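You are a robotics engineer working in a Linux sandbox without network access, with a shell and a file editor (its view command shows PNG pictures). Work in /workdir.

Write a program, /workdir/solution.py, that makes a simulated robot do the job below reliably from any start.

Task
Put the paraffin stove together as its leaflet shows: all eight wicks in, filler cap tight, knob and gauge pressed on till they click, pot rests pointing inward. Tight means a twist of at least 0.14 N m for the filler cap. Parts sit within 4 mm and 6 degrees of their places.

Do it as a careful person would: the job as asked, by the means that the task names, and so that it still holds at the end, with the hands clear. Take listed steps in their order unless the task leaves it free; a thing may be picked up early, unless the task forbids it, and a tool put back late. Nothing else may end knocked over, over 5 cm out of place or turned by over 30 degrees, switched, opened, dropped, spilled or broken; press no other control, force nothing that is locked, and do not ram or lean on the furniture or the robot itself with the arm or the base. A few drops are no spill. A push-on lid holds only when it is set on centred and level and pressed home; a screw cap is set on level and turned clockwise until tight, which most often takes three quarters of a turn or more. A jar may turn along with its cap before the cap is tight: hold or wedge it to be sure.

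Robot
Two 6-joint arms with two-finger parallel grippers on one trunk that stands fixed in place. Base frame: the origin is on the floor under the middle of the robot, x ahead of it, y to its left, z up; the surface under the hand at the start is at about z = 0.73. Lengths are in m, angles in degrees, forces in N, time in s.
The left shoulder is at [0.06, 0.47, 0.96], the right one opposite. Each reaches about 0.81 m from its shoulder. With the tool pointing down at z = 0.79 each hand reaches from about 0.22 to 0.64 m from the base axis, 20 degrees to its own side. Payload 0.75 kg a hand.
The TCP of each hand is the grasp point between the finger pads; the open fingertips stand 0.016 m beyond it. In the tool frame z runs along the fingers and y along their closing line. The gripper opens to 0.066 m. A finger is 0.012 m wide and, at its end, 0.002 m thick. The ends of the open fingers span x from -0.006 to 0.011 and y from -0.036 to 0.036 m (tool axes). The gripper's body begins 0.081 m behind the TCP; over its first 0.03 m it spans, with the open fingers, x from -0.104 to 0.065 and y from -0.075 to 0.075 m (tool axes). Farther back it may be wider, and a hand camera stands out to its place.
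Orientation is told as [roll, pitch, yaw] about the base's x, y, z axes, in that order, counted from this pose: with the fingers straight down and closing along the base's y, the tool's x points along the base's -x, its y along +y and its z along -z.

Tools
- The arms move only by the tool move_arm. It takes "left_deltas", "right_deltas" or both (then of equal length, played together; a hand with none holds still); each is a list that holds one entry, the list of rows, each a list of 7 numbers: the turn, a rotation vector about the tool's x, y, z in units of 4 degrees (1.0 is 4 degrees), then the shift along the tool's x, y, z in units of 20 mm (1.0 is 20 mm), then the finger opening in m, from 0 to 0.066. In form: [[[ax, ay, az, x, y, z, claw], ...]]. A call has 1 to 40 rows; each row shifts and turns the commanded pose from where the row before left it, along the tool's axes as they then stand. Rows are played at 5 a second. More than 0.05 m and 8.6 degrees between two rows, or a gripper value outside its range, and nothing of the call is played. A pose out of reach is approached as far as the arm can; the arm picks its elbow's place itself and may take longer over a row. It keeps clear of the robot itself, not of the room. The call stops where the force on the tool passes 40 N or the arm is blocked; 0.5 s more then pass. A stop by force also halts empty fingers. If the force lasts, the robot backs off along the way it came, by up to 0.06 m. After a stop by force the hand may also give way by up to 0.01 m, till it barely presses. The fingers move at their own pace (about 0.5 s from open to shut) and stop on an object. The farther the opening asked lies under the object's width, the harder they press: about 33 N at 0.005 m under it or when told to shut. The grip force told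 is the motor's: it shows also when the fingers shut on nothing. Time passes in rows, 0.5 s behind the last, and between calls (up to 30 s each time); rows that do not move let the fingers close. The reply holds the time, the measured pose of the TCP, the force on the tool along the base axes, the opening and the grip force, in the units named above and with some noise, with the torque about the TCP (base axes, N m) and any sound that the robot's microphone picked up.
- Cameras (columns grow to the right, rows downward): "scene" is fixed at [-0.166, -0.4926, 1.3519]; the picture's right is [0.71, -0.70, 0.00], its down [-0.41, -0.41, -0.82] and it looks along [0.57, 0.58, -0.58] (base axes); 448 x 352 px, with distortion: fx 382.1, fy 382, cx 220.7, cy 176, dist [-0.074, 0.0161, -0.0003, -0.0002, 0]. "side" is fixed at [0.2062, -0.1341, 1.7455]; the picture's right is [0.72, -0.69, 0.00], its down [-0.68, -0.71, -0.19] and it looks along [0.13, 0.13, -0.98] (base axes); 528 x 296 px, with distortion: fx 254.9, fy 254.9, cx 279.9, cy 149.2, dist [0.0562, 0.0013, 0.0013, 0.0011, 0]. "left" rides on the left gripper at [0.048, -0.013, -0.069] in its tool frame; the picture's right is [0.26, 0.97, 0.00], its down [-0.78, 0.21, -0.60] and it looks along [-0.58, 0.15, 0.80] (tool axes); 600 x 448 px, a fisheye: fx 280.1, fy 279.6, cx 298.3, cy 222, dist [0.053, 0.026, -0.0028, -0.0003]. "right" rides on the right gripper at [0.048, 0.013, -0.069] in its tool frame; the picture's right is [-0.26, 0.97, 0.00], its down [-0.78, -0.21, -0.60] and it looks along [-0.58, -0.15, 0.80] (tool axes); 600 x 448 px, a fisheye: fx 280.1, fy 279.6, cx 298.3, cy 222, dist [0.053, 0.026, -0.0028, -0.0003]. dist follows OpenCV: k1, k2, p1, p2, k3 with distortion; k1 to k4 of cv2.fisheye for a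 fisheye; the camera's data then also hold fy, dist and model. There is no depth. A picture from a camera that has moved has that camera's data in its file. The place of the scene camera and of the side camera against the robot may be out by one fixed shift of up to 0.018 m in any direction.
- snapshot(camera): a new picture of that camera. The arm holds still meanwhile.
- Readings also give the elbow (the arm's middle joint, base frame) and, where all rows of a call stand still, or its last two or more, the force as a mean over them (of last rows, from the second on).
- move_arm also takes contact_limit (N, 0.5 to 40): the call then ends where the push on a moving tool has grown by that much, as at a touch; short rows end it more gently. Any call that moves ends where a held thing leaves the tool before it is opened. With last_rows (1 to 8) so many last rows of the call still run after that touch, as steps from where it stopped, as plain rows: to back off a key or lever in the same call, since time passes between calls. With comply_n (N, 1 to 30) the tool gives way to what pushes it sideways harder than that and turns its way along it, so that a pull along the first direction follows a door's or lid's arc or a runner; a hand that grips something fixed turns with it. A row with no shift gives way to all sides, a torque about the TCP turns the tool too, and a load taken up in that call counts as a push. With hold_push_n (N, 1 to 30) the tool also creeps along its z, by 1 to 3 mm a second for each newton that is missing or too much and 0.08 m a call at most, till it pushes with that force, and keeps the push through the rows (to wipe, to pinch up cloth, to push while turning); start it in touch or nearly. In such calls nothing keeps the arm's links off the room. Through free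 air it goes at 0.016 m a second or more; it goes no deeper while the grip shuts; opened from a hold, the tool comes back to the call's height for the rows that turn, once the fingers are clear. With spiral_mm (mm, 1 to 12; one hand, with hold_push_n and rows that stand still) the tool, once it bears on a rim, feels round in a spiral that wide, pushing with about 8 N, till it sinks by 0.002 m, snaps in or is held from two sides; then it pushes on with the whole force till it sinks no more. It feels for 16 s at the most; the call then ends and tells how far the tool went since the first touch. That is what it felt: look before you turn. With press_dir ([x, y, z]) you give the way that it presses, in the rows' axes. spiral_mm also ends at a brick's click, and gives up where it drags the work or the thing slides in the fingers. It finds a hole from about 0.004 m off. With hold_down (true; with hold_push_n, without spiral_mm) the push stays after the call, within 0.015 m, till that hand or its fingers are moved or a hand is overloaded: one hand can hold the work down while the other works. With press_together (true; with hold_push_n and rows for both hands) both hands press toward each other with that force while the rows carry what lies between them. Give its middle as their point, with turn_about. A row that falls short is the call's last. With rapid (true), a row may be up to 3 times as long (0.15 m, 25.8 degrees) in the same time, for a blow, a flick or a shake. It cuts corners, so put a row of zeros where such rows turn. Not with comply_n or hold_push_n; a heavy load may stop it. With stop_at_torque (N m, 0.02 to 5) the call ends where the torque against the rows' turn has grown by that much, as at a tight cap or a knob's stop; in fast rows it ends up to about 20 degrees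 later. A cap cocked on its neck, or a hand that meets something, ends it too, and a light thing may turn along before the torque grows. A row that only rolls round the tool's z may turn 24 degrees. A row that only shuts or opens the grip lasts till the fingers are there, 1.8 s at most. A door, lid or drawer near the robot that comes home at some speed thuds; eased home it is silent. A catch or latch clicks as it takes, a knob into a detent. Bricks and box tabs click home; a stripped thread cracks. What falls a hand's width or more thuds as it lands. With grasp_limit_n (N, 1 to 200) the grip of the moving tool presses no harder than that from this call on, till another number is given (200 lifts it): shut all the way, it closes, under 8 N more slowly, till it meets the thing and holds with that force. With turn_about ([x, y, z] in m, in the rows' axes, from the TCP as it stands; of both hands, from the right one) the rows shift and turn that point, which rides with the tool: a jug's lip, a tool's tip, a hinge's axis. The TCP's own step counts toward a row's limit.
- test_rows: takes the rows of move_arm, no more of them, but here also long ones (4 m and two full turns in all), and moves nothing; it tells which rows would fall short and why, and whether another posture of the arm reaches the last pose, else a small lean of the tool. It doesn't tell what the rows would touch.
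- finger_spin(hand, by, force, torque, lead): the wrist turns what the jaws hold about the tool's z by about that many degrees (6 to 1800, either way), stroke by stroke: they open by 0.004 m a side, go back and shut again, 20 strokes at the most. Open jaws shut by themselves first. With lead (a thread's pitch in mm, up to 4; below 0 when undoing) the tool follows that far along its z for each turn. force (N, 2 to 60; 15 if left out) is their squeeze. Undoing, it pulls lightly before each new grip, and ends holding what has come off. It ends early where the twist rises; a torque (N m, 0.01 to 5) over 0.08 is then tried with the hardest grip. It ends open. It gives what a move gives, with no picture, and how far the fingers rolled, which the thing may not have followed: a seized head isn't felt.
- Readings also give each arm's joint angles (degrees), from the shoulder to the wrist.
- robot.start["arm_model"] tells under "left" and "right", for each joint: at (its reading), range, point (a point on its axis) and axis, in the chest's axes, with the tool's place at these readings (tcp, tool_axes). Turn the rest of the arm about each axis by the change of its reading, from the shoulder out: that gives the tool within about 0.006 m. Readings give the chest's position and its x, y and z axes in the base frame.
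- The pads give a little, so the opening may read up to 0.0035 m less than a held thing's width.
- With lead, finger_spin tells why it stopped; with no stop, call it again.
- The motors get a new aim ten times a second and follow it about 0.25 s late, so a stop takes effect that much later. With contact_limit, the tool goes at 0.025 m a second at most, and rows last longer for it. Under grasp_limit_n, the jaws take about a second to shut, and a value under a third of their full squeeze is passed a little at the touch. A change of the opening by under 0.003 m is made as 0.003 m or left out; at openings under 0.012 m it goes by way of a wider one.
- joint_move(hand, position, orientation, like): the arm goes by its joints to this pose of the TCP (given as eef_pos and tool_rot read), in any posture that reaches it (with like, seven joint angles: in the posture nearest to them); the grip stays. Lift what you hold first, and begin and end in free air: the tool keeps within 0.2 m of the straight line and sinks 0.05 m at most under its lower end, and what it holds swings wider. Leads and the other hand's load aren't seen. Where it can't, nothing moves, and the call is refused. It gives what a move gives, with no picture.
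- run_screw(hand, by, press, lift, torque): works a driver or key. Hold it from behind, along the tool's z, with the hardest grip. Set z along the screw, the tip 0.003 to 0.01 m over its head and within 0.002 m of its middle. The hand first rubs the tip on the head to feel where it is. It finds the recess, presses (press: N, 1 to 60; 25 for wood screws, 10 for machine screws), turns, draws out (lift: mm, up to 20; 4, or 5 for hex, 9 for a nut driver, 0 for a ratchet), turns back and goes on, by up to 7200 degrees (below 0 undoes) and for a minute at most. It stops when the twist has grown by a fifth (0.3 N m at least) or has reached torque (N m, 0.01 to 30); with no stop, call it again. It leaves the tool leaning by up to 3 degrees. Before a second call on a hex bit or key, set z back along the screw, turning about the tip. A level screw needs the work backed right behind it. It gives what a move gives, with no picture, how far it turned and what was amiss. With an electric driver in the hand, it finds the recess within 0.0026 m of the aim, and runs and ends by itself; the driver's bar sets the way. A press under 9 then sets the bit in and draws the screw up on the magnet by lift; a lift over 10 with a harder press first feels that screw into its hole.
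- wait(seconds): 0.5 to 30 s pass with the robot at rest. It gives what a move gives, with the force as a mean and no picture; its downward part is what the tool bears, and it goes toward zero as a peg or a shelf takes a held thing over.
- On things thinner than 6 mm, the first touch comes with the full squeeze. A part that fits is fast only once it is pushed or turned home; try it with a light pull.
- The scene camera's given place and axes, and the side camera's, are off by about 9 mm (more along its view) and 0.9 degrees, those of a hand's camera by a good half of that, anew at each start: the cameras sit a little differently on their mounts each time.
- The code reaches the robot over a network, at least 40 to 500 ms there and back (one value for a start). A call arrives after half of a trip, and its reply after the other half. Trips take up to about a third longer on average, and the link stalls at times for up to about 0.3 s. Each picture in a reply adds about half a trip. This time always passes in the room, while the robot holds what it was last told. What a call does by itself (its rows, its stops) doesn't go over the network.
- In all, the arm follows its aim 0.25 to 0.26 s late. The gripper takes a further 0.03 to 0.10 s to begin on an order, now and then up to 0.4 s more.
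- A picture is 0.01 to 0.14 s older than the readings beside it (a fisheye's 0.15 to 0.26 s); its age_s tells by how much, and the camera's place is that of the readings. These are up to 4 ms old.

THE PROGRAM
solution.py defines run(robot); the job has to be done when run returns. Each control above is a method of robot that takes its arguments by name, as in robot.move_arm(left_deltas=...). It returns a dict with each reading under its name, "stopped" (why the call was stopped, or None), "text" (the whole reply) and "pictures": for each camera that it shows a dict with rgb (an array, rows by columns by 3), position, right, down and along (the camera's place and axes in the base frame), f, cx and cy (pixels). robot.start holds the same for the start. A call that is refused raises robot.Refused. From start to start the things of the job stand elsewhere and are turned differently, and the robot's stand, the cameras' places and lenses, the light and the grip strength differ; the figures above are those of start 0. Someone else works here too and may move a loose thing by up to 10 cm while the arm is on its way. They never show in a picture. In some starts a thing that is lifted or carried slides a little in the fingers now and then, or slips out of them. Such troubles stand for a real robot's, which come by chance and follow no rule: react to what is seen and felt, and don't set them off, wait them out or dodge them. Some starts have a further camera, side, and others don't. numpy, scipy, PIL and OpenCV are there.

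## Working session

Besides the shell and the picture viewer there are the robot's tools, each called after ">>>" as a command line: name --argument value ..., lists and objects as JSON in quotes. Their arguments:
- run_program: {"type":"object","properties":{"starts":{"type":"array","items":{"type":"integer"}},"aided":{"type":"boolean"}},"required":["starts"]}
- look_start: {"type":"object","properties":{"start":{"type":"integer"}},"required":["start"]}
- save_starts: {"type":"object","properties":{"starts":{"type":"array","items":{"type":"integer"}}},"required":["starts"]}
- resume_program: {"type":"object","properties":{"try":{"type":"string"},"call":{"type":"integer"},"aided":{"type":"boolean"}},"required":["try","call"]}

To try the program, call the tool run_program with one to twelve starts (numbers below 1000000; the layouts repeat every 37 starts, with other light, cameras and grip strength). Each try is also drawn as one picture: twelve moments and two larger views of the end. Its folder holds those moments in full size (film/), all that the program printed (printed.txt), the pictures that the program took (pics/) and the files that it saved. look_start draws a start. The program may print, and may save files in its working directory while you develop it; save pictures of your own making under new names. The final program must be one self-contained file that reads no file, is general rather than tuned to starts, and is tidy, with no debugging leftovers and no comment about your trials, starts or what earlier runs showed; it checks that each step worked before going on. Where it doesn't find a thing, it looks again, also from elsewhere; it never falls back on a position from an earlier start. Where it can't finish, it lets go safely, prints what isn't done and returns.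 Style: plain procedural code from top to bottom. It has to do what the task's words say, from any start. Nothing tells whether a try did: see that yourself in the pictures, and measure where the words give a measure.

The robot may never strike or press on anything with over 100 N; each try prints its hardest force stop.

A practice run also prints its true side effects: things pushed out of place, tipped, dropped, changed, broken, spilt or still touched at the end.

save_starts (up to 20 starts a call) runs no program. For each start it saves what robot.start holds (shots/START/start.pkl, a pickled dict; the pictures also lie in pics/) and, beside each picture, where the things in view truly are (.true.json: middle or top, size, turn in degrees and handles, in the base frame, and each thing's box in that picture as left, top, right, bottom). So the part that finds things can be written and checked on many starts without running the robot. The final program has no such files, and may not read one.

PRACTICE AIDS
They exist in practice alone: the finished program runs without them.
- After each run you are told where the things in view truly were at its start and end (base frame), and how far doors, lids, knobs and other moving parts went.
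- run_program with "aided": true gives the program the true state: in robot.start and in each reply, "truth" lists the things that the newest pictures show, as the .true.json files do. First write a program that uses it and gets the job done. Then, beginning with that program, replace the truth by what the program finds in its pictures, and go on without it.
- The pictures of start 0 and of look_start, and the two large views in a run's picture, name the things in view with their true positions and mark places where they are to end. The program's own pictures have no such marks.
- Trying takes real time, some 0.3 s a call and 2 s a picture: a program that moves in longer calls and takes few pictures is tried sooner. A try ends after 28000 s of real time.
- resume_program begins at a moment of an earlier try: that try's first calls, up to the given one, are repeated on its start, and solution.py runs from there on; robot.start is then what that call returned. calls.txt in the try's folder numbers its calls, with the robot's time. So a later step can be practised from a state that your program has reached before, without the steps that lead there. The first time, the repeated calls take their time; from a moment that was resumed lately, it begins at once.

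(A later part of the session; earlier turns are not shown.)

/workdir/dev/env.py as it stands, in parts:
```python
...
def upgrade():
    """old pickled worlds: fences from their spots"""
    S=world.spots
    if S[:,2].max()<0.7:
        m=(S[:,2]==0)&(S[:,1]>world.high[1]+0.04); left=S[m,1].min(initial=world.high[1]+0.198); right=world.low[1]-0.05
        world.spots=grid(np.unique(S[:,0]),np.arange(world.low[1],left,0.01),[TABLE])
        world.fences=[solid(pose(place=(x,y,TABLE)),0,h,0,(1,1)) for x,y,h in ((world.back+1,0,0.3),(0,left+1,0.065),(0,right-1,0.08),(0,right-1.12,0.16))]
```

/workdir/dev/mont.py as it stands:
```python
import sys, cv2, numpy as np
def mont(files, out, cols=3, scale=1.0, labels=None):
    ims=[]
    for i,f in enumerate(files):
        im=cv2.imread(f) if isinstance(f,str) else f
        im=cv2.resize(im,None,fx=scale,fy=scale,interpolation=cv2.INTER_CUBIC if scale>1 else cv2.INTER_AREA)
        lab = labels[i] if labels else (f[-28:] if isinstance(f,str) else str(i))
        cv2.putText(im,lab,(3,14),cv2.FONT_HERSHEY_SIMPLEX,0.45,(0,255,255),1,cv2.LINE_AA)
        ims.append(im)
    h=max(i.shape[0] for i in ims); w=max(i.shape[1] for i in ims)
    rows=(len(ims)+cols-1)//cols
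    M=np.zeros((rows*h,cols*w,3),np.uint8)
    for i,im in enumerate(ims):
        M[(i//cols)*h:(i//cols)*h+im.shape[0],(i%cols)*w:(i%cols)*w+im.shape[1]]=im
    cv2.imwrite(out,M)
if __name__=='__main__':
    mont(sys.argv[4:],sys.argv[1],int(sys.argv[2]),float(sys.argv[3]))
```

```bash
cd /workdir && sed -i 's/if S\[:,2\].max()<0.7:/if not np.allclose(S[:,2],TABLE):/' dev/env.py; (timeout 570 python3 dev/t2.py $(seq 45 62) > /tmp/a.txt 2>&1 & timeout 570 python3 dev/t2.py $(seq 63 80) > /tmp/b.txt 2>&1; wait); cat /tmp/a.txt /tmp/b.txt | sed 's/wi:[lr][0-9]*\/[0-9]* //g' | cut -c1-260
```

```text
45 [0.53 0.02] ca:l4/0 ga:l5/10 Pl8 Pl0 ca:l4/0 ga:l7/19 kn:l4/0 in:l4/0 ou:l4/0 he:l4/0 fl:l4/0 po:r10/10> po:r13/0> po:r9/52 po:l8/19 po:r7/40 po:r12/68 -> [0.39 0.04] (9s)
46 [ 0.59 -0.1 ] he:l6/19 ou:l4/0 fl:r5/0 kn:l7/29 Pl40 Pl32 Pr32 Pr16 Pr0 ca:l7/19 ga:r4/0 kn:l4/0 in:l4/10 ou:l5/10 he:l4/0 fl:r5/10 po:r9/52 po:r9/10> po:l4/10 po:r5/19 po:r7/40 -> [ 0.39 -0.01] (10s)
47 [0.58 0.05] ca:l4/0 kn:r5/10 ga:l4/10 Pl8 Pl0 Pl0 ca:l5/10 ga:l5/19 kn:r6/19 in:l4/0 ou:l4/0 he:l4/0 fl:l4/0 po:r10/19> po:l6/29 po:r9/19> po:l4/0 po:r8/40 po:r16/52> po:r5/10 -> [0.39 0.04] (9s)
48 [0.57 0.05] ou:l4/0 fl:l4/0 ca:l4/0 kn:l4/0 Pl16 Pl8 Pl0 Pl0 ca:l4/0 ga:r8/19 kn:l4/0 wi:r9/19> in:l4/0 ou:l4/0 he:l4/0 fl:l4/0 po:r11/19> po:r11/40> po:l6/19 po:r9/59 po:l6/19 po:r7/50 -> [0.39 0.09] (10s)
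49 [0.51 0.12] fl:l4/0 ca:l4/0 ga:l4/0 Pl0 Pl0 ca:l4/0 ga:l4/0 kn:l5/10 in:l4/0 ou:l4/0 he:l4/0 fl:l4/0 po:r11/40> po:l4/0 po:r10/29> po:l4/10 po:r7/40 po:r8/52 -> [0.35 0.12] (8s)
50 [0.51 0.04] ca:l4/0 kn:l4/10 Pl0 Pl0 ca:l4/0 ga:l19/40 kn:l4/0 in:l4/0 ou:l4/0 he:l4/0 fl:l4/0 po:r9/19> po:r12/10> po:l8/19 po:l7/19 po:r5/19 po:r8/52 -> [0.39 0.04] (10s)
51 [0.53 0.11] fl:l4/0 ca:l4/0 kn:l5/10 Pl0 Pl0 Pl0 ca:l4/0 ga:l4/10 kn:l5/10 in:l4/0 ou:l4/0 he:l4/0 fl:l4/0 po:r10/19> po:r13/52> po:l5/0 po:r10/19> po:l5/0 po:r6/40 po:l4/0 -> [0.35 0.13] (10s)
52 [0.61 0.09] fl:l4/0 ca:l4/0 ga:l5/19 Pl16 Pl0 ca:l4/0 ga:l6/19 kn:r9/0> kn:l5/19 in:l4/0 ou:l4/0 he:l6/29 fl:l4/0 po:r12/40> po:l5/29 po:r13/50> po:l4/0 po:r15/52> po:r8/50 po:r8/52 -> [0.45 0.09] (11s)
53 [ 0.54 -0.01] in:l4/0 Pr16 fl:l5/0 Pl8 Pl0 Pl0 ca:l4/0 ga:l5/19 kn:r11/29 in:l4/0 ou:l4/0 he:l4/0 fl:l5/0 po:r10/52 po:r10/29> po:r12/10> po:l7/19 po:r6/29 po:r7/40 -> [0.38 0.04] (12s)
54 [0.47 0.07] ga:l4/0 Pl0 Pl0 ca:l4/0 ga:l4/0 kn:r6/10 in:l4/0 ou:l4/0 he:l4/0 fl:l4/0 po:r9/10> po:l5/19 po:r11/29> po:l4/0 po:r15/52> po:r5/10 po:r10/52 -> [0.34 0.06] (8s)
55 [0.59 0.06] ou:l4/0 in:l4/0 kn:l5/10 ga:l4/0 Pl16 Pl0 Pl0 Pl0 ca:l5/0 ga:l4/0 kn:l5/10 in:l4/0 ou:l4/0 he:l4/10 fl:l4/0 po:r13/59> po:l4/0 po:r16/52> po:l6/19 po:r11/52 po:r9/52 -> [0.39 0.09] (9s)
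56 [0.56 0.21] in:l4/0 ca:l4/0 kn:l4/0 ga:l5/10 Pl0 Pl0 Pl0 ca:l4/0 ga:l5/10 kn:l4/0 in:l4/0 ou:l4/0 he:l4/0 fl:l5/10 po:l7/29 po:l8/29 po:l7/40 po:l14/50> po:l6/29 -> [0.33 0.2 ] (9s)
57 [0.54 0.06] ca:r4/10 ga:l4/0 Pl8 Pl0 ca:l9/29 ga:l4/0 kn:r5/19 in:l4/0 ou:l4/0 he:l4/0 fl:l4/0 po:r10/29> po:r11/19> po:l6/19 po:l6/19 po:r6/29 po:r8/52 -> [0.38 0.06] (9s)
58 [0.51 0.08] fl:l4/0 ca:l5/0 Pl0 Pl0 Pl0 ca:l4/0 ga:r4/10 kn:l12/40> kn:l4/10 in:l4/0 ou:l4/0 he:l4/0 fl:l4/0 po:r10/10> po:r11/40> po:l6/19 po:r8/52 po:l6/19 po:r7/40 -> [0.36 0.06] (11s)
59 [0.56 0.16] fl:l5/10 kn:l5/10 ga:l4/0 Pl0 Pl0 Pl0 ca:l4/0 ga:l4/0 kn:l5/0 in:l4/0 ou:l4/0 he:l4/0 fl:l5/10 po:r10/29> po:l4/0 po:r10/29> po:l4/0 po:r6/40 po:r8/50 -> [0.35 0.12] (8s)
60 [0.56 0.  ] ou:l4/0 fl:l4/0 ca:l4/0 ga:l5/19 Pl16 Pl0 Pl0 ca:l4/0 ga:l4/0 kn:r9/0> kn:l5/10 in:l4/0 ou:l4/0 he:l4/0 fl:l4/0 po:r10/0> po:r13/40> po:l6/10 po:r9/10> po:l5/19 po:r10/40 po:l4/0 -> [0.36 0.06] (12s)
61 [0.52 0.02] fl:l4/0 ca:r4/0 ga:l5/19 Pl8 Pl0 ca:r4/0 ga:l6/19 kn:l4/0 in:l4/0 ou:l4/0 he:l4/0 fl:l5/0 po:r9/10> po:l4/0 po:r9/52 po:r6/29 po:r9/52 -> [0.37 0.03] (9s)
62 [0.54 0.  ] fl:l4/0 in:l4/0 ca:l4/0 kn:l4/0 Pl16 Pl0 Pl0 ca:l4/0 ga:r4/0 kn:l4/0 in:l4/0 ou:l4/0 he:l4/0 fl:l5/0 po:r9/10> po:l4/0 po:r9/52 po:r9/40 po:r9/52 -> [0.35 0.02] (9s)
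63 [0.56 0.04] he:l4/0 ou:l4/0 fl:r6/19 in:l4/0 ca:l4/0 Pl24 Pl0 Pl0 ca:l4/0 ga:r8/29 kn:r15/19> kn:l9/29 in:l4/0 ou:l4/0 he:l4/0 fl:r8/40 po:r12/29> po:l6/19 po:r12/40> po:l6/19 po:r9/59 po:r9/52 -> [0.41 0.11] (11s)
64 [0.59 0.04] fl:l4/0 in:l4/0 ca:l5/10 kn:l6/19 Pl16 Pl0 Pl0 ca:l4/0 ga:l7/19 kn:l6/19 in:l4/0 ou:l4/0 he:l4/0 fl:l4/0 po:r9/19> po:r12/10> po:l7/19 po:l6/19 po:r5/19 po:r6/29 -> [0.38 0.05] (9s)
65 [ 0.46 -0.07] ou:l4/0 fl:l4/0 ca:l4/10 kn:l6/19 ga:l4/0 Pr0 Pr0 ca:l5/10 ga:l18/0> ga:l14/29> ga:r8/29 kn:l4/0 in:l4/10 ou:l5/10 he:l4/0 fl:l5/10 po:r6/19 po:r5/10 po:r4/0 po:r13/68 -> [ 0.33 -0.03] (14s)
66 [0.54 0.15] ca:r4/0 kn:l4/0 ga:l4/0 Pl0 fl:l5/10 Pl0 Pl0 ca:r4/0 ga:l4/0 kn:l4/0 in:l4/0 ou:l4/0 he:l4/0 fl:l5/10 po:r10/19> po:l4/0 po:r10/29> po:l4/0 po:r8/50 po:r14/52> po:r5/19 -> [0.33 0.11] (10s)
67 [0.58 0.06] fl:l4/0 kn:l4/0 ga:l4/0 Pl16 Pl0 Pl0 Pl0 ca:l5/0 ga:l5/10 kn:l4/0 in:l4/0 ou:l4/0 he:l4/0 fl:l4/0 po:r10/19> po:l5/19 po:r10/29> po:l4/0 po:r8/50 po:r13/52> po:r5/19 -> [0.39 0.07] (9s)
68 [0.54 0.1 ] fl:l4/0 ca:r4/10 kn:l5/19 ga:l4/0 Pl0 Pl0 Pl0 ca:r4/0 ga:l4/10 kn:l4/0 in:l4/0 ou:l4/0 he:l4/0 fl:l4/0 po:r10/19> po:l5/10 po:r10/29> po:l4/0 po:r9/50 po:r8/52 -> [0.35 0.05] (10s)
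69 [0.56 0.01] fl:l4/0 ca:l6/19 ga:l5/10 Pl16 Pl0 Pl0 ca:l6/19 ga:l5/10 kn:r4/0 in:l4/0 ou:l4/0 he:l4/0 fl:l4/0 po:r9/52 po:r9/10> po:r11/0> po:l7/19 po:r5/10 po:r5/10 -> [0.35 0.03] (10s)
70 [0.63 0.19] fl:l4/0 ca:l4/0 kn:l4/0 ga:l4/0 Pl0 Pl0 Pl0 ca:l4/0 ga:l4/0 kn:l4/0 in:l4/0 ou:l4/0 he:l4/0 fl:l4/0 po:r13/59> po:r13/50> po:l6/10 po:l5/10 po:r13/59> po:l5/0 po:r16/52> po:r9/59 -> [0.4  0.15] (10s)
71 [0.55 0.12] ou:l4/0 fl:l5/10 in:l4/0 Pl0 ca:l4/0 Pl0 Pl0 Pl0 ca:l4/0 ga:l5/0 kn:l7/19 in:l4/0 ou:l4/0 he:l4/0 fl:l5/10 po:r10/19> po:r14/52> po:l5/10 po:r11/29> po:l5/10 po:r7/40 po:l4/10 -> [0.36 0.11] (11s)
72 [ 0.53 -0.02] fl:l6/10 kn:l4/0 ga:l4/0 Pl16 Pl0 Pl0 ca:l4/0 ga:l6/19 kn:l4/0 in:l4/0 ou:l4/0 he:l4/0 fl:l5/10 po:r8/40 po:r7/40 po:r6/19 po:r6/19 -> [0.36 0.02] (9s)
73 [0.52 0.1 ] kn:l4/0 ga:r4/0 Pl0 Pl0 Pl0 ca:r4/0 ga:r7/19 kn:l4/0 in:l4/0 ou:l4/0 he:l4/0 fl:l4/0 po:r10/10> po:l5/19 po:r10/29> po:l4/0 po:r16/52> po:r5/19 po:r10/52 -> [0.37 0.05] (10s)
74 [ 0.55 -0.05] ou:l4/0 ca:l5/0 kn:l5/10 Pr8 Pr0 Pl0 ca:l4/0 ga:r4/0 kn:l5/10 in:l4/10 ou:l4/0 he:l4/0 fl:l5/10 po:r6/29 po:r6/29 po:r7/19Traceback (most recent call last):
  File "/workdir/dev/t2.py", line 22, in <module>
    try: assemble()
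         ~~~~~~~~^^
  File "/workdir/src/90_job.py", line 331, in assemble
    persist(mount, [part for part in world.parts if part.kind == seat.kind])
    ~~~~~~~^^^^^^^^^^^^^^^^^^^^^^^^^^^^^^^^^^^^^^^^^^^^^^^^^^^^^^^^^^^^^^^^^
  File "/workdir/src/90_job.py", line 293, in persist
    find_again(look_round([0, 90, -90, 45][(mishaps - 1) % 4]))
               ~~~~~~~~~~^^^^^^^^^^^^^^^^^^^^^^^^^^^^^^^^^^^^^
  File "/workdir/src/45_survey.py", line 78, in look_round
    travel(hand, tool, OPEN)
    ~~~~~~^^^^^^^^^^^^^^^^^^
  File "/workdir/src/50_motion.py", line 211, in travel
    follow(hand, route(hand, goal if above is None else above, opening) + [goal], 0.02 if arms[hand].load else 0.035, grip)
    ~~~~~~^^^^^^^^^^^^^^^^^^^^^^^^^^^^^^^^^^^^^^^^^^^^^^^^^^^^^^^^^^^^^^^^^^^^^^^^^^^^^^^^^^^^^^^^^^^^^^^^^^^^^^^^^^^^^^^^^
  File "/workdir/src/10_base.py", line 232, in follow
    reply = send(hand, in_rows(hand, arm.aim, aims, min(2 * step, 0.048), 8.4), grip, **options)
  File "/workdir/src/10_base.py", line 193, in send
    reply = dict(world.robot.move_arm(**{hand + "_deltas": [rows[first:first + 40]]}, **options))
                 ^^^^^^^^^^^^^^^^^^^^
AttributeError: 'types.SimpleNamespace' object has no attribute 'move_arm'
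```

```bash
cd /workdir; ls; ls dev; wc -l src/* dev/src* 2>/dev/null | tail -30; ls runs | tail -5
```

```text
dev
final.py
pics
runs
shots
solution.py
src
src_041
src_044
src_045
src_048
src_050
start0
v
__pycache__
arm0.py
build.py
build_dev.py
cal.py
cam.py
collect.py
env.py
fing1.py
fing2.pkl
fing2.py
fr1.py
geo1.pkl
geo1.py
geo2.pkl
geo2.py
geo3.py
geo4.py
geo5.pkl
geo5.py
harness.py
hops.py
kin.py
lay.py
lg.sh
lib.py
main.py
main_all.py
main_drop.py
main_mix.py
main_res.py
main_rests.py
mont.py
plot.py
prof.py
refit.py
reload.py
res.txt
sh.py
show.py
slides.py
stub.py
sub.py
sweep.py
t1.py
t10.py
t11.py
t12.py
t13.py
t14.py
t15.py
t16.py
t17.py
t18.py
t19.py
t2.py
t20.py
t3.py
t4.py
t5.py
t6.py
t7.py
t8.py
t9.py
top.py
vw.py
wk.py
worlds
   247 src/10_base.py
   247 src/20_camera.py
   139 src/30_calib.py
   218 src/40_parts.py
   138 src/45_survey.py
   234 src/50_motion.py
   103 src/60_plan.py
   423 src/70_carry.py
   149 src/80_tank.py
   346 src/90_job.py
  2244 total
051_start1007
051_start1008
051_start1009
051_start1010
051_start1011
```

```bash
cd /workdir; diff -r dev/src_050 src 2>/dev/null || diff -r dev/src_050 dev/src; cat dev/t2.py
```

```text
exec(open('/workdir/dev/env.py').read())
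import os
rng=np.random.default_rng(int(os.environ.get('SEED',0)))
def hop(part,way):
    print(' %s:%s%.0f/%d%s'%(part.kind[:2],way.hand[0],way.cost,np.degrees(np.arccos(-way.hold.tool[2,2])),'' if way.station is way.goal else '>'),end='')
    s=way.station; part.pose=s.pose; part.hole=s if s.depth else None
    if not s.depth: part.pose=shifted(part.pose,*rng.normal(0,0.002,2))
    return True
def pull_tank(shift):
    plan=plan_pull(shift)
    if plan.cost==np.inf: raise Trouble('no hold on tank')
    hand,hold=plan.hand,plan.hold; print(' P%s%d'%(hand[0],np.degrees(np.arccos(-hold.tool[2,2])).round()),end='')
    d=world.tank[:2,:3]@(hold.point*[1,1,0]); yaw=0.5*wrap(heading(shift)-heading(d),180)*min(length(shift)/0.085,1)+rng.normal(0,2)
    move_tank(shifted(world.tank,*shift+rng.normal(0,0.004,2))@pose(turn('z',yaw),hold.point*[1,1,0])@pose(place=-hold.point*[1,1,0]))
def screw_cap(part): plan_screwing(); return True
def survey(): pass
def anchor(hand): pass
MISHAPS=0; world.robot=Record(Refused=Trouble)
for s in map(int,sys.argv[1:]):
    a,w=pickle.load(open(f'/workdir/dev/worlds/{s}.pkl','rb')); arms.update(a); vars(world).update(w); upgrade(); world.wanted=None; [setattr(p,"fallen",False) for p in world.parts]
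    t0=time.time(); print(s,world.tank[:2,3],end='')
    try: assemble()
    except Trouble as e: print(' !!!',e,end='')
    print(' ->',world.tank[:2,3],'(%.0fs)'%(time.time()-t0),flush=True)diff: dev/src_050: No such file or directory
diff: dev/src: No such file or directory
```

```bash
cd /workdir; diff -r src_050 src; cat src/10_base.py
```

```text
diff -r src_050/10_base.py src/10_base.py
27c27
< world = Record(parts=[], racks={}, holes=[], seats=[], tank=None, back=1.0, clicks=0, wanted=None)
---
> world = Record(parts=[], racks={}, holes=[], seats=[], fences=[], tank=None, clicks=0, wanted=None)
diff -r src_050/20_camera.py src/20_camera.py
67c67
<     view.shades, view.colour = rgb @ channels, np.log(rgb + 0.07) @ channels
---
>     view.shades, view.colour = [rgb @ channels], np.log(rgb + 0.07) @ channels
106a107,111
> def contrast(changes, steps):
>     """How strong an edge these changes of colour make, in the median over the pictures that a view holds."""
>     return np.median(np.where(steps.any(axis=-1), (changes * steps).sum(axis=-1), length(changes)), axis=0)
> 
> 
116,119c121,122
<     profile = sum(sample(view.shades, spots + k * along[:, None]) for k in (-1, 0, 1)) / 3
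<     slope = -4 * ndimage.gaussian_filter1d(profile, 2.5, axis=1, order=1)
<     steps = outline[:, None, 9:]
<     strength = np.where(steps.any(axis=2), (slope * steps).sum(axis=2), length(slope))
---
>     profiles = [sum(sample(shades, spots + k * along[:, None]) for k in (-1, 0, 1)) / 3 for shades in view.shades]
>     strength = contrast(-4 * ndimage.gaussian_filter1d(profiles, 2.5, axis=2, order=1), outline[:, None, 9:])
175,179c178,180
<         soft, across = cv2.GaussianBlur(view.shades, (0, 0), 1.2), 2.5 * unit(out - pixels)
<         change = sample(soft, pixels - across) - sample(soft, pixels + across)
<         steps = outline[:, 9:]
<         strength = np.where(steps.any(axis=1), (change * steps).sum(axis=2), length(change))
<         totals += (np.clip(strength, 0, 0.4) * sample(view.free, pixels)).sum(axis=1)
---
>         softened, across = [cv2.GaussianBlur(shades, (0, 0), 1.2) for shades in view.shades], 2.5 * unit(out - pixels)
>         changes = np.array([sample(soft, pixels - across) - sample(soft, pixels + across) for soft in softened])
>         totals += (np.clip(contrast(changes, outline[:, 9:]), 0, 0.4) * sample(view.free, pixels)).sum(axis=1)
227c228
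<         shades, free = from_above(view, view.shades, xs, ys, height)
---
>         shades, free = from_above(view, view.shades[0], xs, ys, height)
diff -r src_050/45_survey.py src/45_survey.py
122,124d121
<     skin = np.concatenate([apply(part.pose, corners_of(part.kind)) for part in world.parts])
<     world.low, world.high = skin[:, :2].min(axis=0), skin[:, :2].max(axis=0)
<     world.back = max(world.high[0] + 0.025, world.tank[0, 3] + 0.16)
129,131c126,130
<     """Notes the places among the parts and on the bare top to their left, each with its distance from strange things."""
<     xs, ys = np.arange(world.low[0], world.back - 0.05, CELL), np.arange(world.low[1], world.high[1] + 0.2, CELL)
<     bare = np.zeros((len(xs), len(ys)))
---
>     """Notes how far the parts spread, and fences off the leaflet behind them and other people's things at both sides."""
>     skin = np.concatenate([apply(part.pose, corners_of(part.kind)) for part in world.parts])
>     world.low, world.high = skin[:, :2].min(axis=0), skin[:, :2].max(axis=0)
>     world.back = max(world.high[0] + 0.025, world.tank[0, 3] + 0.16)
>     xs, ys, bare = np.arange(world.low[0], world.back - 0.05, CELL), world.high[1] + np.arange(0.04, 0.2, CELL), 0
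135,138c134,138
<         bare += mean_likeness(views, (colour, (1.2, 0.2, 0.25)), xs, ys, TABLE)
<     bare = (ndimage.median_filter(bare, 7) > 0.45) | (ys < world.high[1])
<     room = CELL * ndimage.distance_transform_edt(np.pad(bare, [(0, 0), (0, 1)]))[:, :-1]
<     world.spots = np.c_[grid(xs[::5], ys[::5]), room[::5, ::5].ravel()]
---
>         bare = bare + mean_likeness(views, (colour, (1.2, 0.2, 0.25)), xs, ys, TABLE)
>     left, right = ys[(ndimage.median_filter(bare, 7) < 0.45).any(axis=0)].min(initial=ys[-1]), world.low[1] - 0.05
>     world.spots = grid(xs[::5], np.arange(world.low[1], left, 0.01), [TABLE])
>     world.fences = [solid(pose(place=(x, y, TABLE)), 0, height, 0, (1, 1))
>                     for x, y, height in ((world.back + 1, 0, 0.3), (0, left + 1, 0.065), (0, right - 1, 0.08), (0, right - 1.12, 0.16))]
diff -r src_050/50_motion.py src/50_motion.py
54,56c54,57
<     """The robot's own slab and all that is known to stand on the table, but for these parts."""
<     rows = [solid(pose(), 0, 0.84, 0, (0.18, 0.65)), solid(pose(place=(world.back + 0.5, 0, TABLE)), 0, 0.3, 0, (0.5, 2))]
<     rows += rack_solids() + tank_solids(world.tank if tank is None else tank)
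---
>     """The robot's own slab and all that stands on the table, but for these parts and a side fence that they have strayed to."""
>     feet = np.array([[*part.pose[:3, 3], 0.03] for part in left_out]).reshape(-1, 4)
>     rows = [fence for k, fence in enumerate(world.fences) if k == 0 or gaps(feet, [fence]).min(initial=1) > 0]
>     rows += [solid(pose(), 0, 0.84, 0, (0.18, 0.65))] + rack_solids() + tank_solids(world.tank if tank is None else tank)
diff -r src_050/70_carry.py src/70_carry.py
209c209
<     view = refresh(Record(**{**vars(views[-1]), "rgb": np.median([view.rgb for view in views], axis=0).astype(np.uint8)}))
---
>     view = Record(**{**vars(views[-1]), "shades": [view.shades[0] for view in views]})
diff -r src_050/80_tank.py src/80_tank.py
65,66c65
<     room, spots = spots[:, 2] - radius, spots[:, [0, 1, 2, 2]] * [1, 1, 0, 0] + [0, 0, TABLE + 0.01, radius]
<     rows = solids(part)
---
>     spots, rows = with_radius(spots + [0, 0, 0.01], radius), np.concatenate([solids(part), world.fences])
68c67
<     room = np.min([room, gaps(spots, rows).min(axis=1), tank_gaps(tank_places, spots).min(axis=0) - 0.01], axis=0)
---
>     room = np.minimum(gaps(spots, rows).min(axis=1), tank_gaps(tank_places, spots).min(axis=0) - 0.01)
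diff -r src_050/90_job.py src/90_job.py
92c92
<     skin, rows = corners_of(part.kind), solids(part)
---
>     skin, rows = corners_of(part.kind), np.concatenate([solids(part), world.fences])
95,96c95
<     spots = world.spots[world.spots[:, 2] > 0.09][::5] * [1, 1, 0] + [0, 0, TABLE]
<     spots = sorted(spots, key=lambda spot: length(spot - part.pose[:3, 3]))[:200]
---
>     spots = sorted(world.spots[::5], key=lambda spot: length(spot - part.pose[:3, 3]))[:200]
"""Puts the paraffin stove together with two arms, guided by the hand cameras."""
from contextlib import suppress
from types import SimpleNamespace as Record

import cv2
import numpy as np
from scipy import ndimage
from scipy.linalg import block_diag
from scipy.optimize import least_squares, nnls
from scipy.sparse.csgraph import dijkstra
from scipy.spatial.transform import Rotation

# Lengths are in m and angles in degrees. A pose is a 4 x 4 matrix.
TABLE = 0.73
HANDS = ("left", "right")
OTHER = {"left": "right", "right": "left"}
SIDE = {"left": -1, "right": 1}
SHOULDER = {"left": np.array([0.06, 0.47, 0.96]), "right": np.array([0.06, -0.47, 0.96])}
DOWN = np.diag([-1.0, 1.0, -1.0])
FLANGE = np.array([[0.0, 0, 1], [0, 1, 0], [-1, 0, 0]])
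JOINT_LOW = np.array([-170, -95, 14, -165, 12, -168])
JOINT_HIGH = np.array([170, 68, 170, 165, 121, 168])
STIFFNESS = np.array([4.5, 4.5, 7.0, 1.3, 2.6, 0.25])  # N m for each degree
OPEN = 0.066

arms = {}
world = Record(parts=[], racks={}, holes=[], seats=[], fences=[], tank=None, clicks=0, wanted=None)


class Trouble(Exception):
    """A step did not work out; its caller may try again."""


# ---------------------------------------------------------------- geometry

def turn(axis, angle):
    c, s = np.cos(np.radians(angle)), np.sin(np.radians(angle))
    if axis == "x":
        return np.array([[1, 0, 0], [0, c, -s], [0, s, c]])
    if axis == "y":
        return np.array([[c, 0, s], [0, 1, 0], [-s, 0, c]])
    return np.array([[c, -s, 0], [s, c, 0], [0, 0, 1]])


def pose(rotation=np.eye(3), place=(0, 0, 0)):
    result = np.eye(4)
    result[:3, :3], result[:3, 3] = rotation, place
    return result


def inverse(frame):
    return pose(frame[:3, :3].T, -frame[:3, :3].T @ frame[:3, 3])


def apply(frame, points):
    return np.asarray(points) @ frame[:3, :3].T + frame[:3, 3]


def shifted(frame, x=0.0, y=0.0, z=0.0):
    return pose(place=(x, y, z)) @ frame


def from_vector(vector):
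    """The pose for a rotation vector in degrees followed by a shift."""
    return pose(Rotation.from_rotvec(vector[:3], degrees=True).as_matrix(), vector[3:])


def pivoted(frame, axes, point):
    """A pose turned, in its own frame, about one of its points."""
    return frame @ pose(axes, point - axes @ np.asarray(point, float))


def to_vector(frame):
    return np.r_[Rotation.from_matrix(frame[:3, :3]).as_rotvec(degrees=True), frame[:3, 3]]


def length(vector):
    return np.linalg.norm(vector, axis=-1)


def unit(vector):
    return vector / (length(vector)[..., None] + 1e-12)


def heading(vector):
    return np.degrees(np.arctan2(vector[1], vector[0]))


def wrap(angle, period=360):
    return (angle + period / 2) % period - period / 2


def leaning(bearing, lean, roll=0.0):
    """Tool axes with the fingers tipped from straight down toward a bearing."""
    return turn("z", bearing) @ turn("y", -lean) @ DOWN @ turn("z", roll)


# ---------------------------------------------------------------- the arms

def linkage(hand, joints):
    """The tool's pose, and a point and the axis of each joint."""
    side, shoulder = SIDE[hand], SHOULDER[hand]
    upper = turn("z", side * joints[0]) @ turn("y", joints[1])
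    elbow = shoulder + upper @ [0.06, 0, 0.3]
    lower = upper @ turn("y", joints[2] - 90)
    wrist = elbow + 0.3 * lower[:, 0]
    bent = lower @ turn("x", side * joints[3]) @ turn("y", joints[4])
    tool = pose(bent @ turn("x", side * joints[5]) @ FLANGE, wrist + 0.2 * bent[:, 0])
    axes = [[0, 0, side], upper[:, 1], upper[:, 1], side * lower[:, 0], bent[:, 1], side * bent[:, 0]]
    return tool, np.array([shoulder, shoulder, elbow, wrist, wrist, wrist]), np.array(axes)


def solve_joints(hand, tool):
    """The elbow-up joint angles for a tool pose, or None where the arm is too short."""
    side = SIDE[hand]
    wrist = tool[:3, 3] - 0.2 * tool[:3, 2] - SHOULDER[hand]
    upper, lower, span = np.hypot(0.06, 0.3), 0.3, length(wrist)
    if not 0.05 < span < upper + lower:
        return None
    rise = np.arcsin(wrist[2] / span)
    up = np.degrees(rise + np.arccos((upper ** 2 + span ** 2 - lower ** 2) / (2 * upper * span)))
    fore = np.degrees(rise - np.arccos((lower ** 2 + span ** 2 - upper ** 2) / (2 * lower * span)))
    lift = 90 - up - np.degrees(np.arctan(0.2))
    rest = (turn("z", heading(wrist)) @ turn("y", -fore)).T @ tool[:3, :3] @ FLANGE.T
    swing, bend, roll = np.degrees([np.arctan2(rest[1, 0], -rest[2, 0]), np.arccos(np.clip(rest[0, 0], -1, 1)),
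                                    np.arctan2(rest[0, 1], rest[0, 2])])
    return np.array([side * heading(wrist), lift, 90 - lift - fore, side * swing, bend, side * roll])


def true_tool(hand, joints):
    """Where the tool really is at these readings of the joints."""
    arm = arms[hand]
    return shifted(linkage(hand, joints + arm.offset)[0], *arm.shift)


def tool_now(hand):
    return true_tool(hand, arms[hand].joints)


def joints_for(hand, tool):
    """The readings at which the tool really is at this pose, or None where it is out of reach."""
    arm = arms[hand]
    joints = solve_joints(hand, shifted(tool, *-arm.shift))
    if joints is None:
        return None
    joints = joints - arm.offset
    return joints if np.all((JOINT_LOW < joints) & (joints < JOINT_HIGH)) else None


def take_readings(reply):
    world.clicks += "heard: snap" in reply.get("text", "")
    for hand, arm in arms.items():
        axes = Rotation.from_euler("xyz", reply[hand + "_tool_rot"], degrees=True).as_matrix() @ DOWN
        arm.joints = solve_joints(hand, pose(axes, reply[hand + "_eef_pos"]))
        arm.width = reply[hand + "_grip_width"]
        arm.force = np.array(reply[hand + "_wrist_force"])


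def set_up_arms(robot):
    world.robot = robot
    for hand in HANDS:
        side = SIDE[hand]
        axes = np.array([[-0.256 * side, 0.9667, 0], [-0.776, -0.2056 * side, -0.5963], [-0.5764, -0.1526 * side, 0.8027]])
        mount = pose(Rotation.from_matrix(axes.T).as_matrix(), [0.048, 0.013 * side, -0.069])
        arms[hand] = Record(offset=np.zeros(6), shift=np.zeros(3), mount=mount, grey=np.full(3, 150.0), grip=OPEN, load=None,
                            lag=np.array([[-0.13, -2.55, -0.35, -0.2, -0.1, -0.3], [0.1, -0.5, 0.0, 0.15, 0.05, -0.2]]))
    take_readings(robot.start)
    for hand in HANDS:
        anchor(hand)


def anchor(hand):
    """Makes the commanded pose known exactly, by an absolute move to where the tool is."""
    arm = arms[hand]
    arm.aim, tool = arm.joints, linkage(hand, arm.joints)[0]
    angles = Rotation.from_matrix(tool[:3, :3] @ DOWN).as_euler("xyz", degrees=True)
    before = arm.joints  #dev
    with suppress(world.robot.Refused):
        take_readings(world.robot.joint_move(hand=hand, position=tool[:3, 3].tolist(), orientation=angles.tolist(),
                                             like=np.insert(arm.aim, 2, 0).tolist()))
    LOG("   anchor", hand, arm.joints - before if arm.joints is not before else "refused")  #dev


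def send(hand, aims, grip=None, **options):
    """Plays a list of commanded joint angles, one row each, and returns the last reply."""
    arm = arms[hand]
    arm.grip = arm.grip if grip is None else float(np.clip(grip, 0, OPEN))
    frames = [linkage(hand, joints)[0] for joints in [arm.aim, *aims]]
    rows = [(to_vector(inverse(a) @ b) / [4, 4, 4, 0.02, 0.02, 0.02]).tolist() + [arm.grip]
            for a, b in zip(frames, frames[1:])]
    arm.aim = aims[-1]
    for first in range(0, len(rows), 40):
        reply = dict(world.robot.move_arm(**{hand + "_deltas": [rows[first:first + 40]]}, **options))
        take_readings(reply)
        if not reply["stopped"] and hand + " hand out of reach" in reply["text"]:
            reply["stopped"] = "it fell short"
        if reply["stopped"]:
            anchor(hand)
            break
    return reply


def in_rows(hand, start, corners, step=0.035, angle=7.0):
    """Cuts a path of joint angles into steps that fit into a row."""
    aims = []
    for end in corners:
        frames = [linkage(hand, start + (end - start) * share)[0] for share in np.linspace(0, 1, 6)]
        moves = np.array([to_vector(inverse(a) @ b) for a, b in zip(frames, frames[1:])])
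        count = int(np.ceil(5 * max(length(moves[:, :3]).max() / angle, length(moves[:, 3:]).max() / step, 0.1)))
        aims += [start + (end - start) * k / count for k in range(1, count + 1)]
        start = end
    return aims


def joint_lags(hand, joints):
    """How far each joint stays behind its command when it turns backward and forward."""
    reach = length(linkage(hand, joints)[1][3, :2] - SHOULDER[hand][:2])
    return arms[hand].lag + np.outer([-5.0, -2.5], [0, reach - 0.48, 0, 0, 0, 0])


def follow(hand, corners, step=0.035, grip=None, free=True, **options):
    """Moves through these joint angles, leading each joint by its friction; free moves refine that lead."""
    arm = arms[hand]
    path = in_rows(hand, arm.joints, corners, step)
    aims, way = [], np.zeros(6)
    for before, joints in zip([arm.joints] + path, path):
        change = joints - before
        way = np.where(np.abs(change) * len(path) > [0.02, 0.06, 0.05, 0.1, 0.1, 0.3], np.sign(change), way)
        back, forth = joint_lags(hand, joints)
        aims.append(joints + (forth + back) / 2 + way * (forth - back) / 2)
    aims += [aims[-1] + [0, 0, 0, 0, 0, 1.6]] * free + [aims[-1]] * 3
    reply = send(hand, in_rows(hand, arm.aim, aims, min(2 * step, 0.048), 8.4), grip, **options)
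    if free and (reply["stopped"] or np.abs(path[-1] - arm.joints).max() > 6):
        raise Trouble("the %s arm was stopped: %s" % (hand, reply["stopped"] or "it is off its way"))
    if free:
        arm.lag += np.clip(0.45 * (path[-1] - arm.joints), -0.3, 0.3) * [way < 0, way > 0]
    return reply


def creep(hand, change):
    """Turns the joints a little further, so gently that they do not overshoot."""
    return send(hand, [arms[hand].aim + change * share for share in (0.25, 0.6, 0.9, 1, 1)])


def set_grip(hand, opening, **options):
    return send(hand, [arms[hand].aim] * 3, opening, **options)
```

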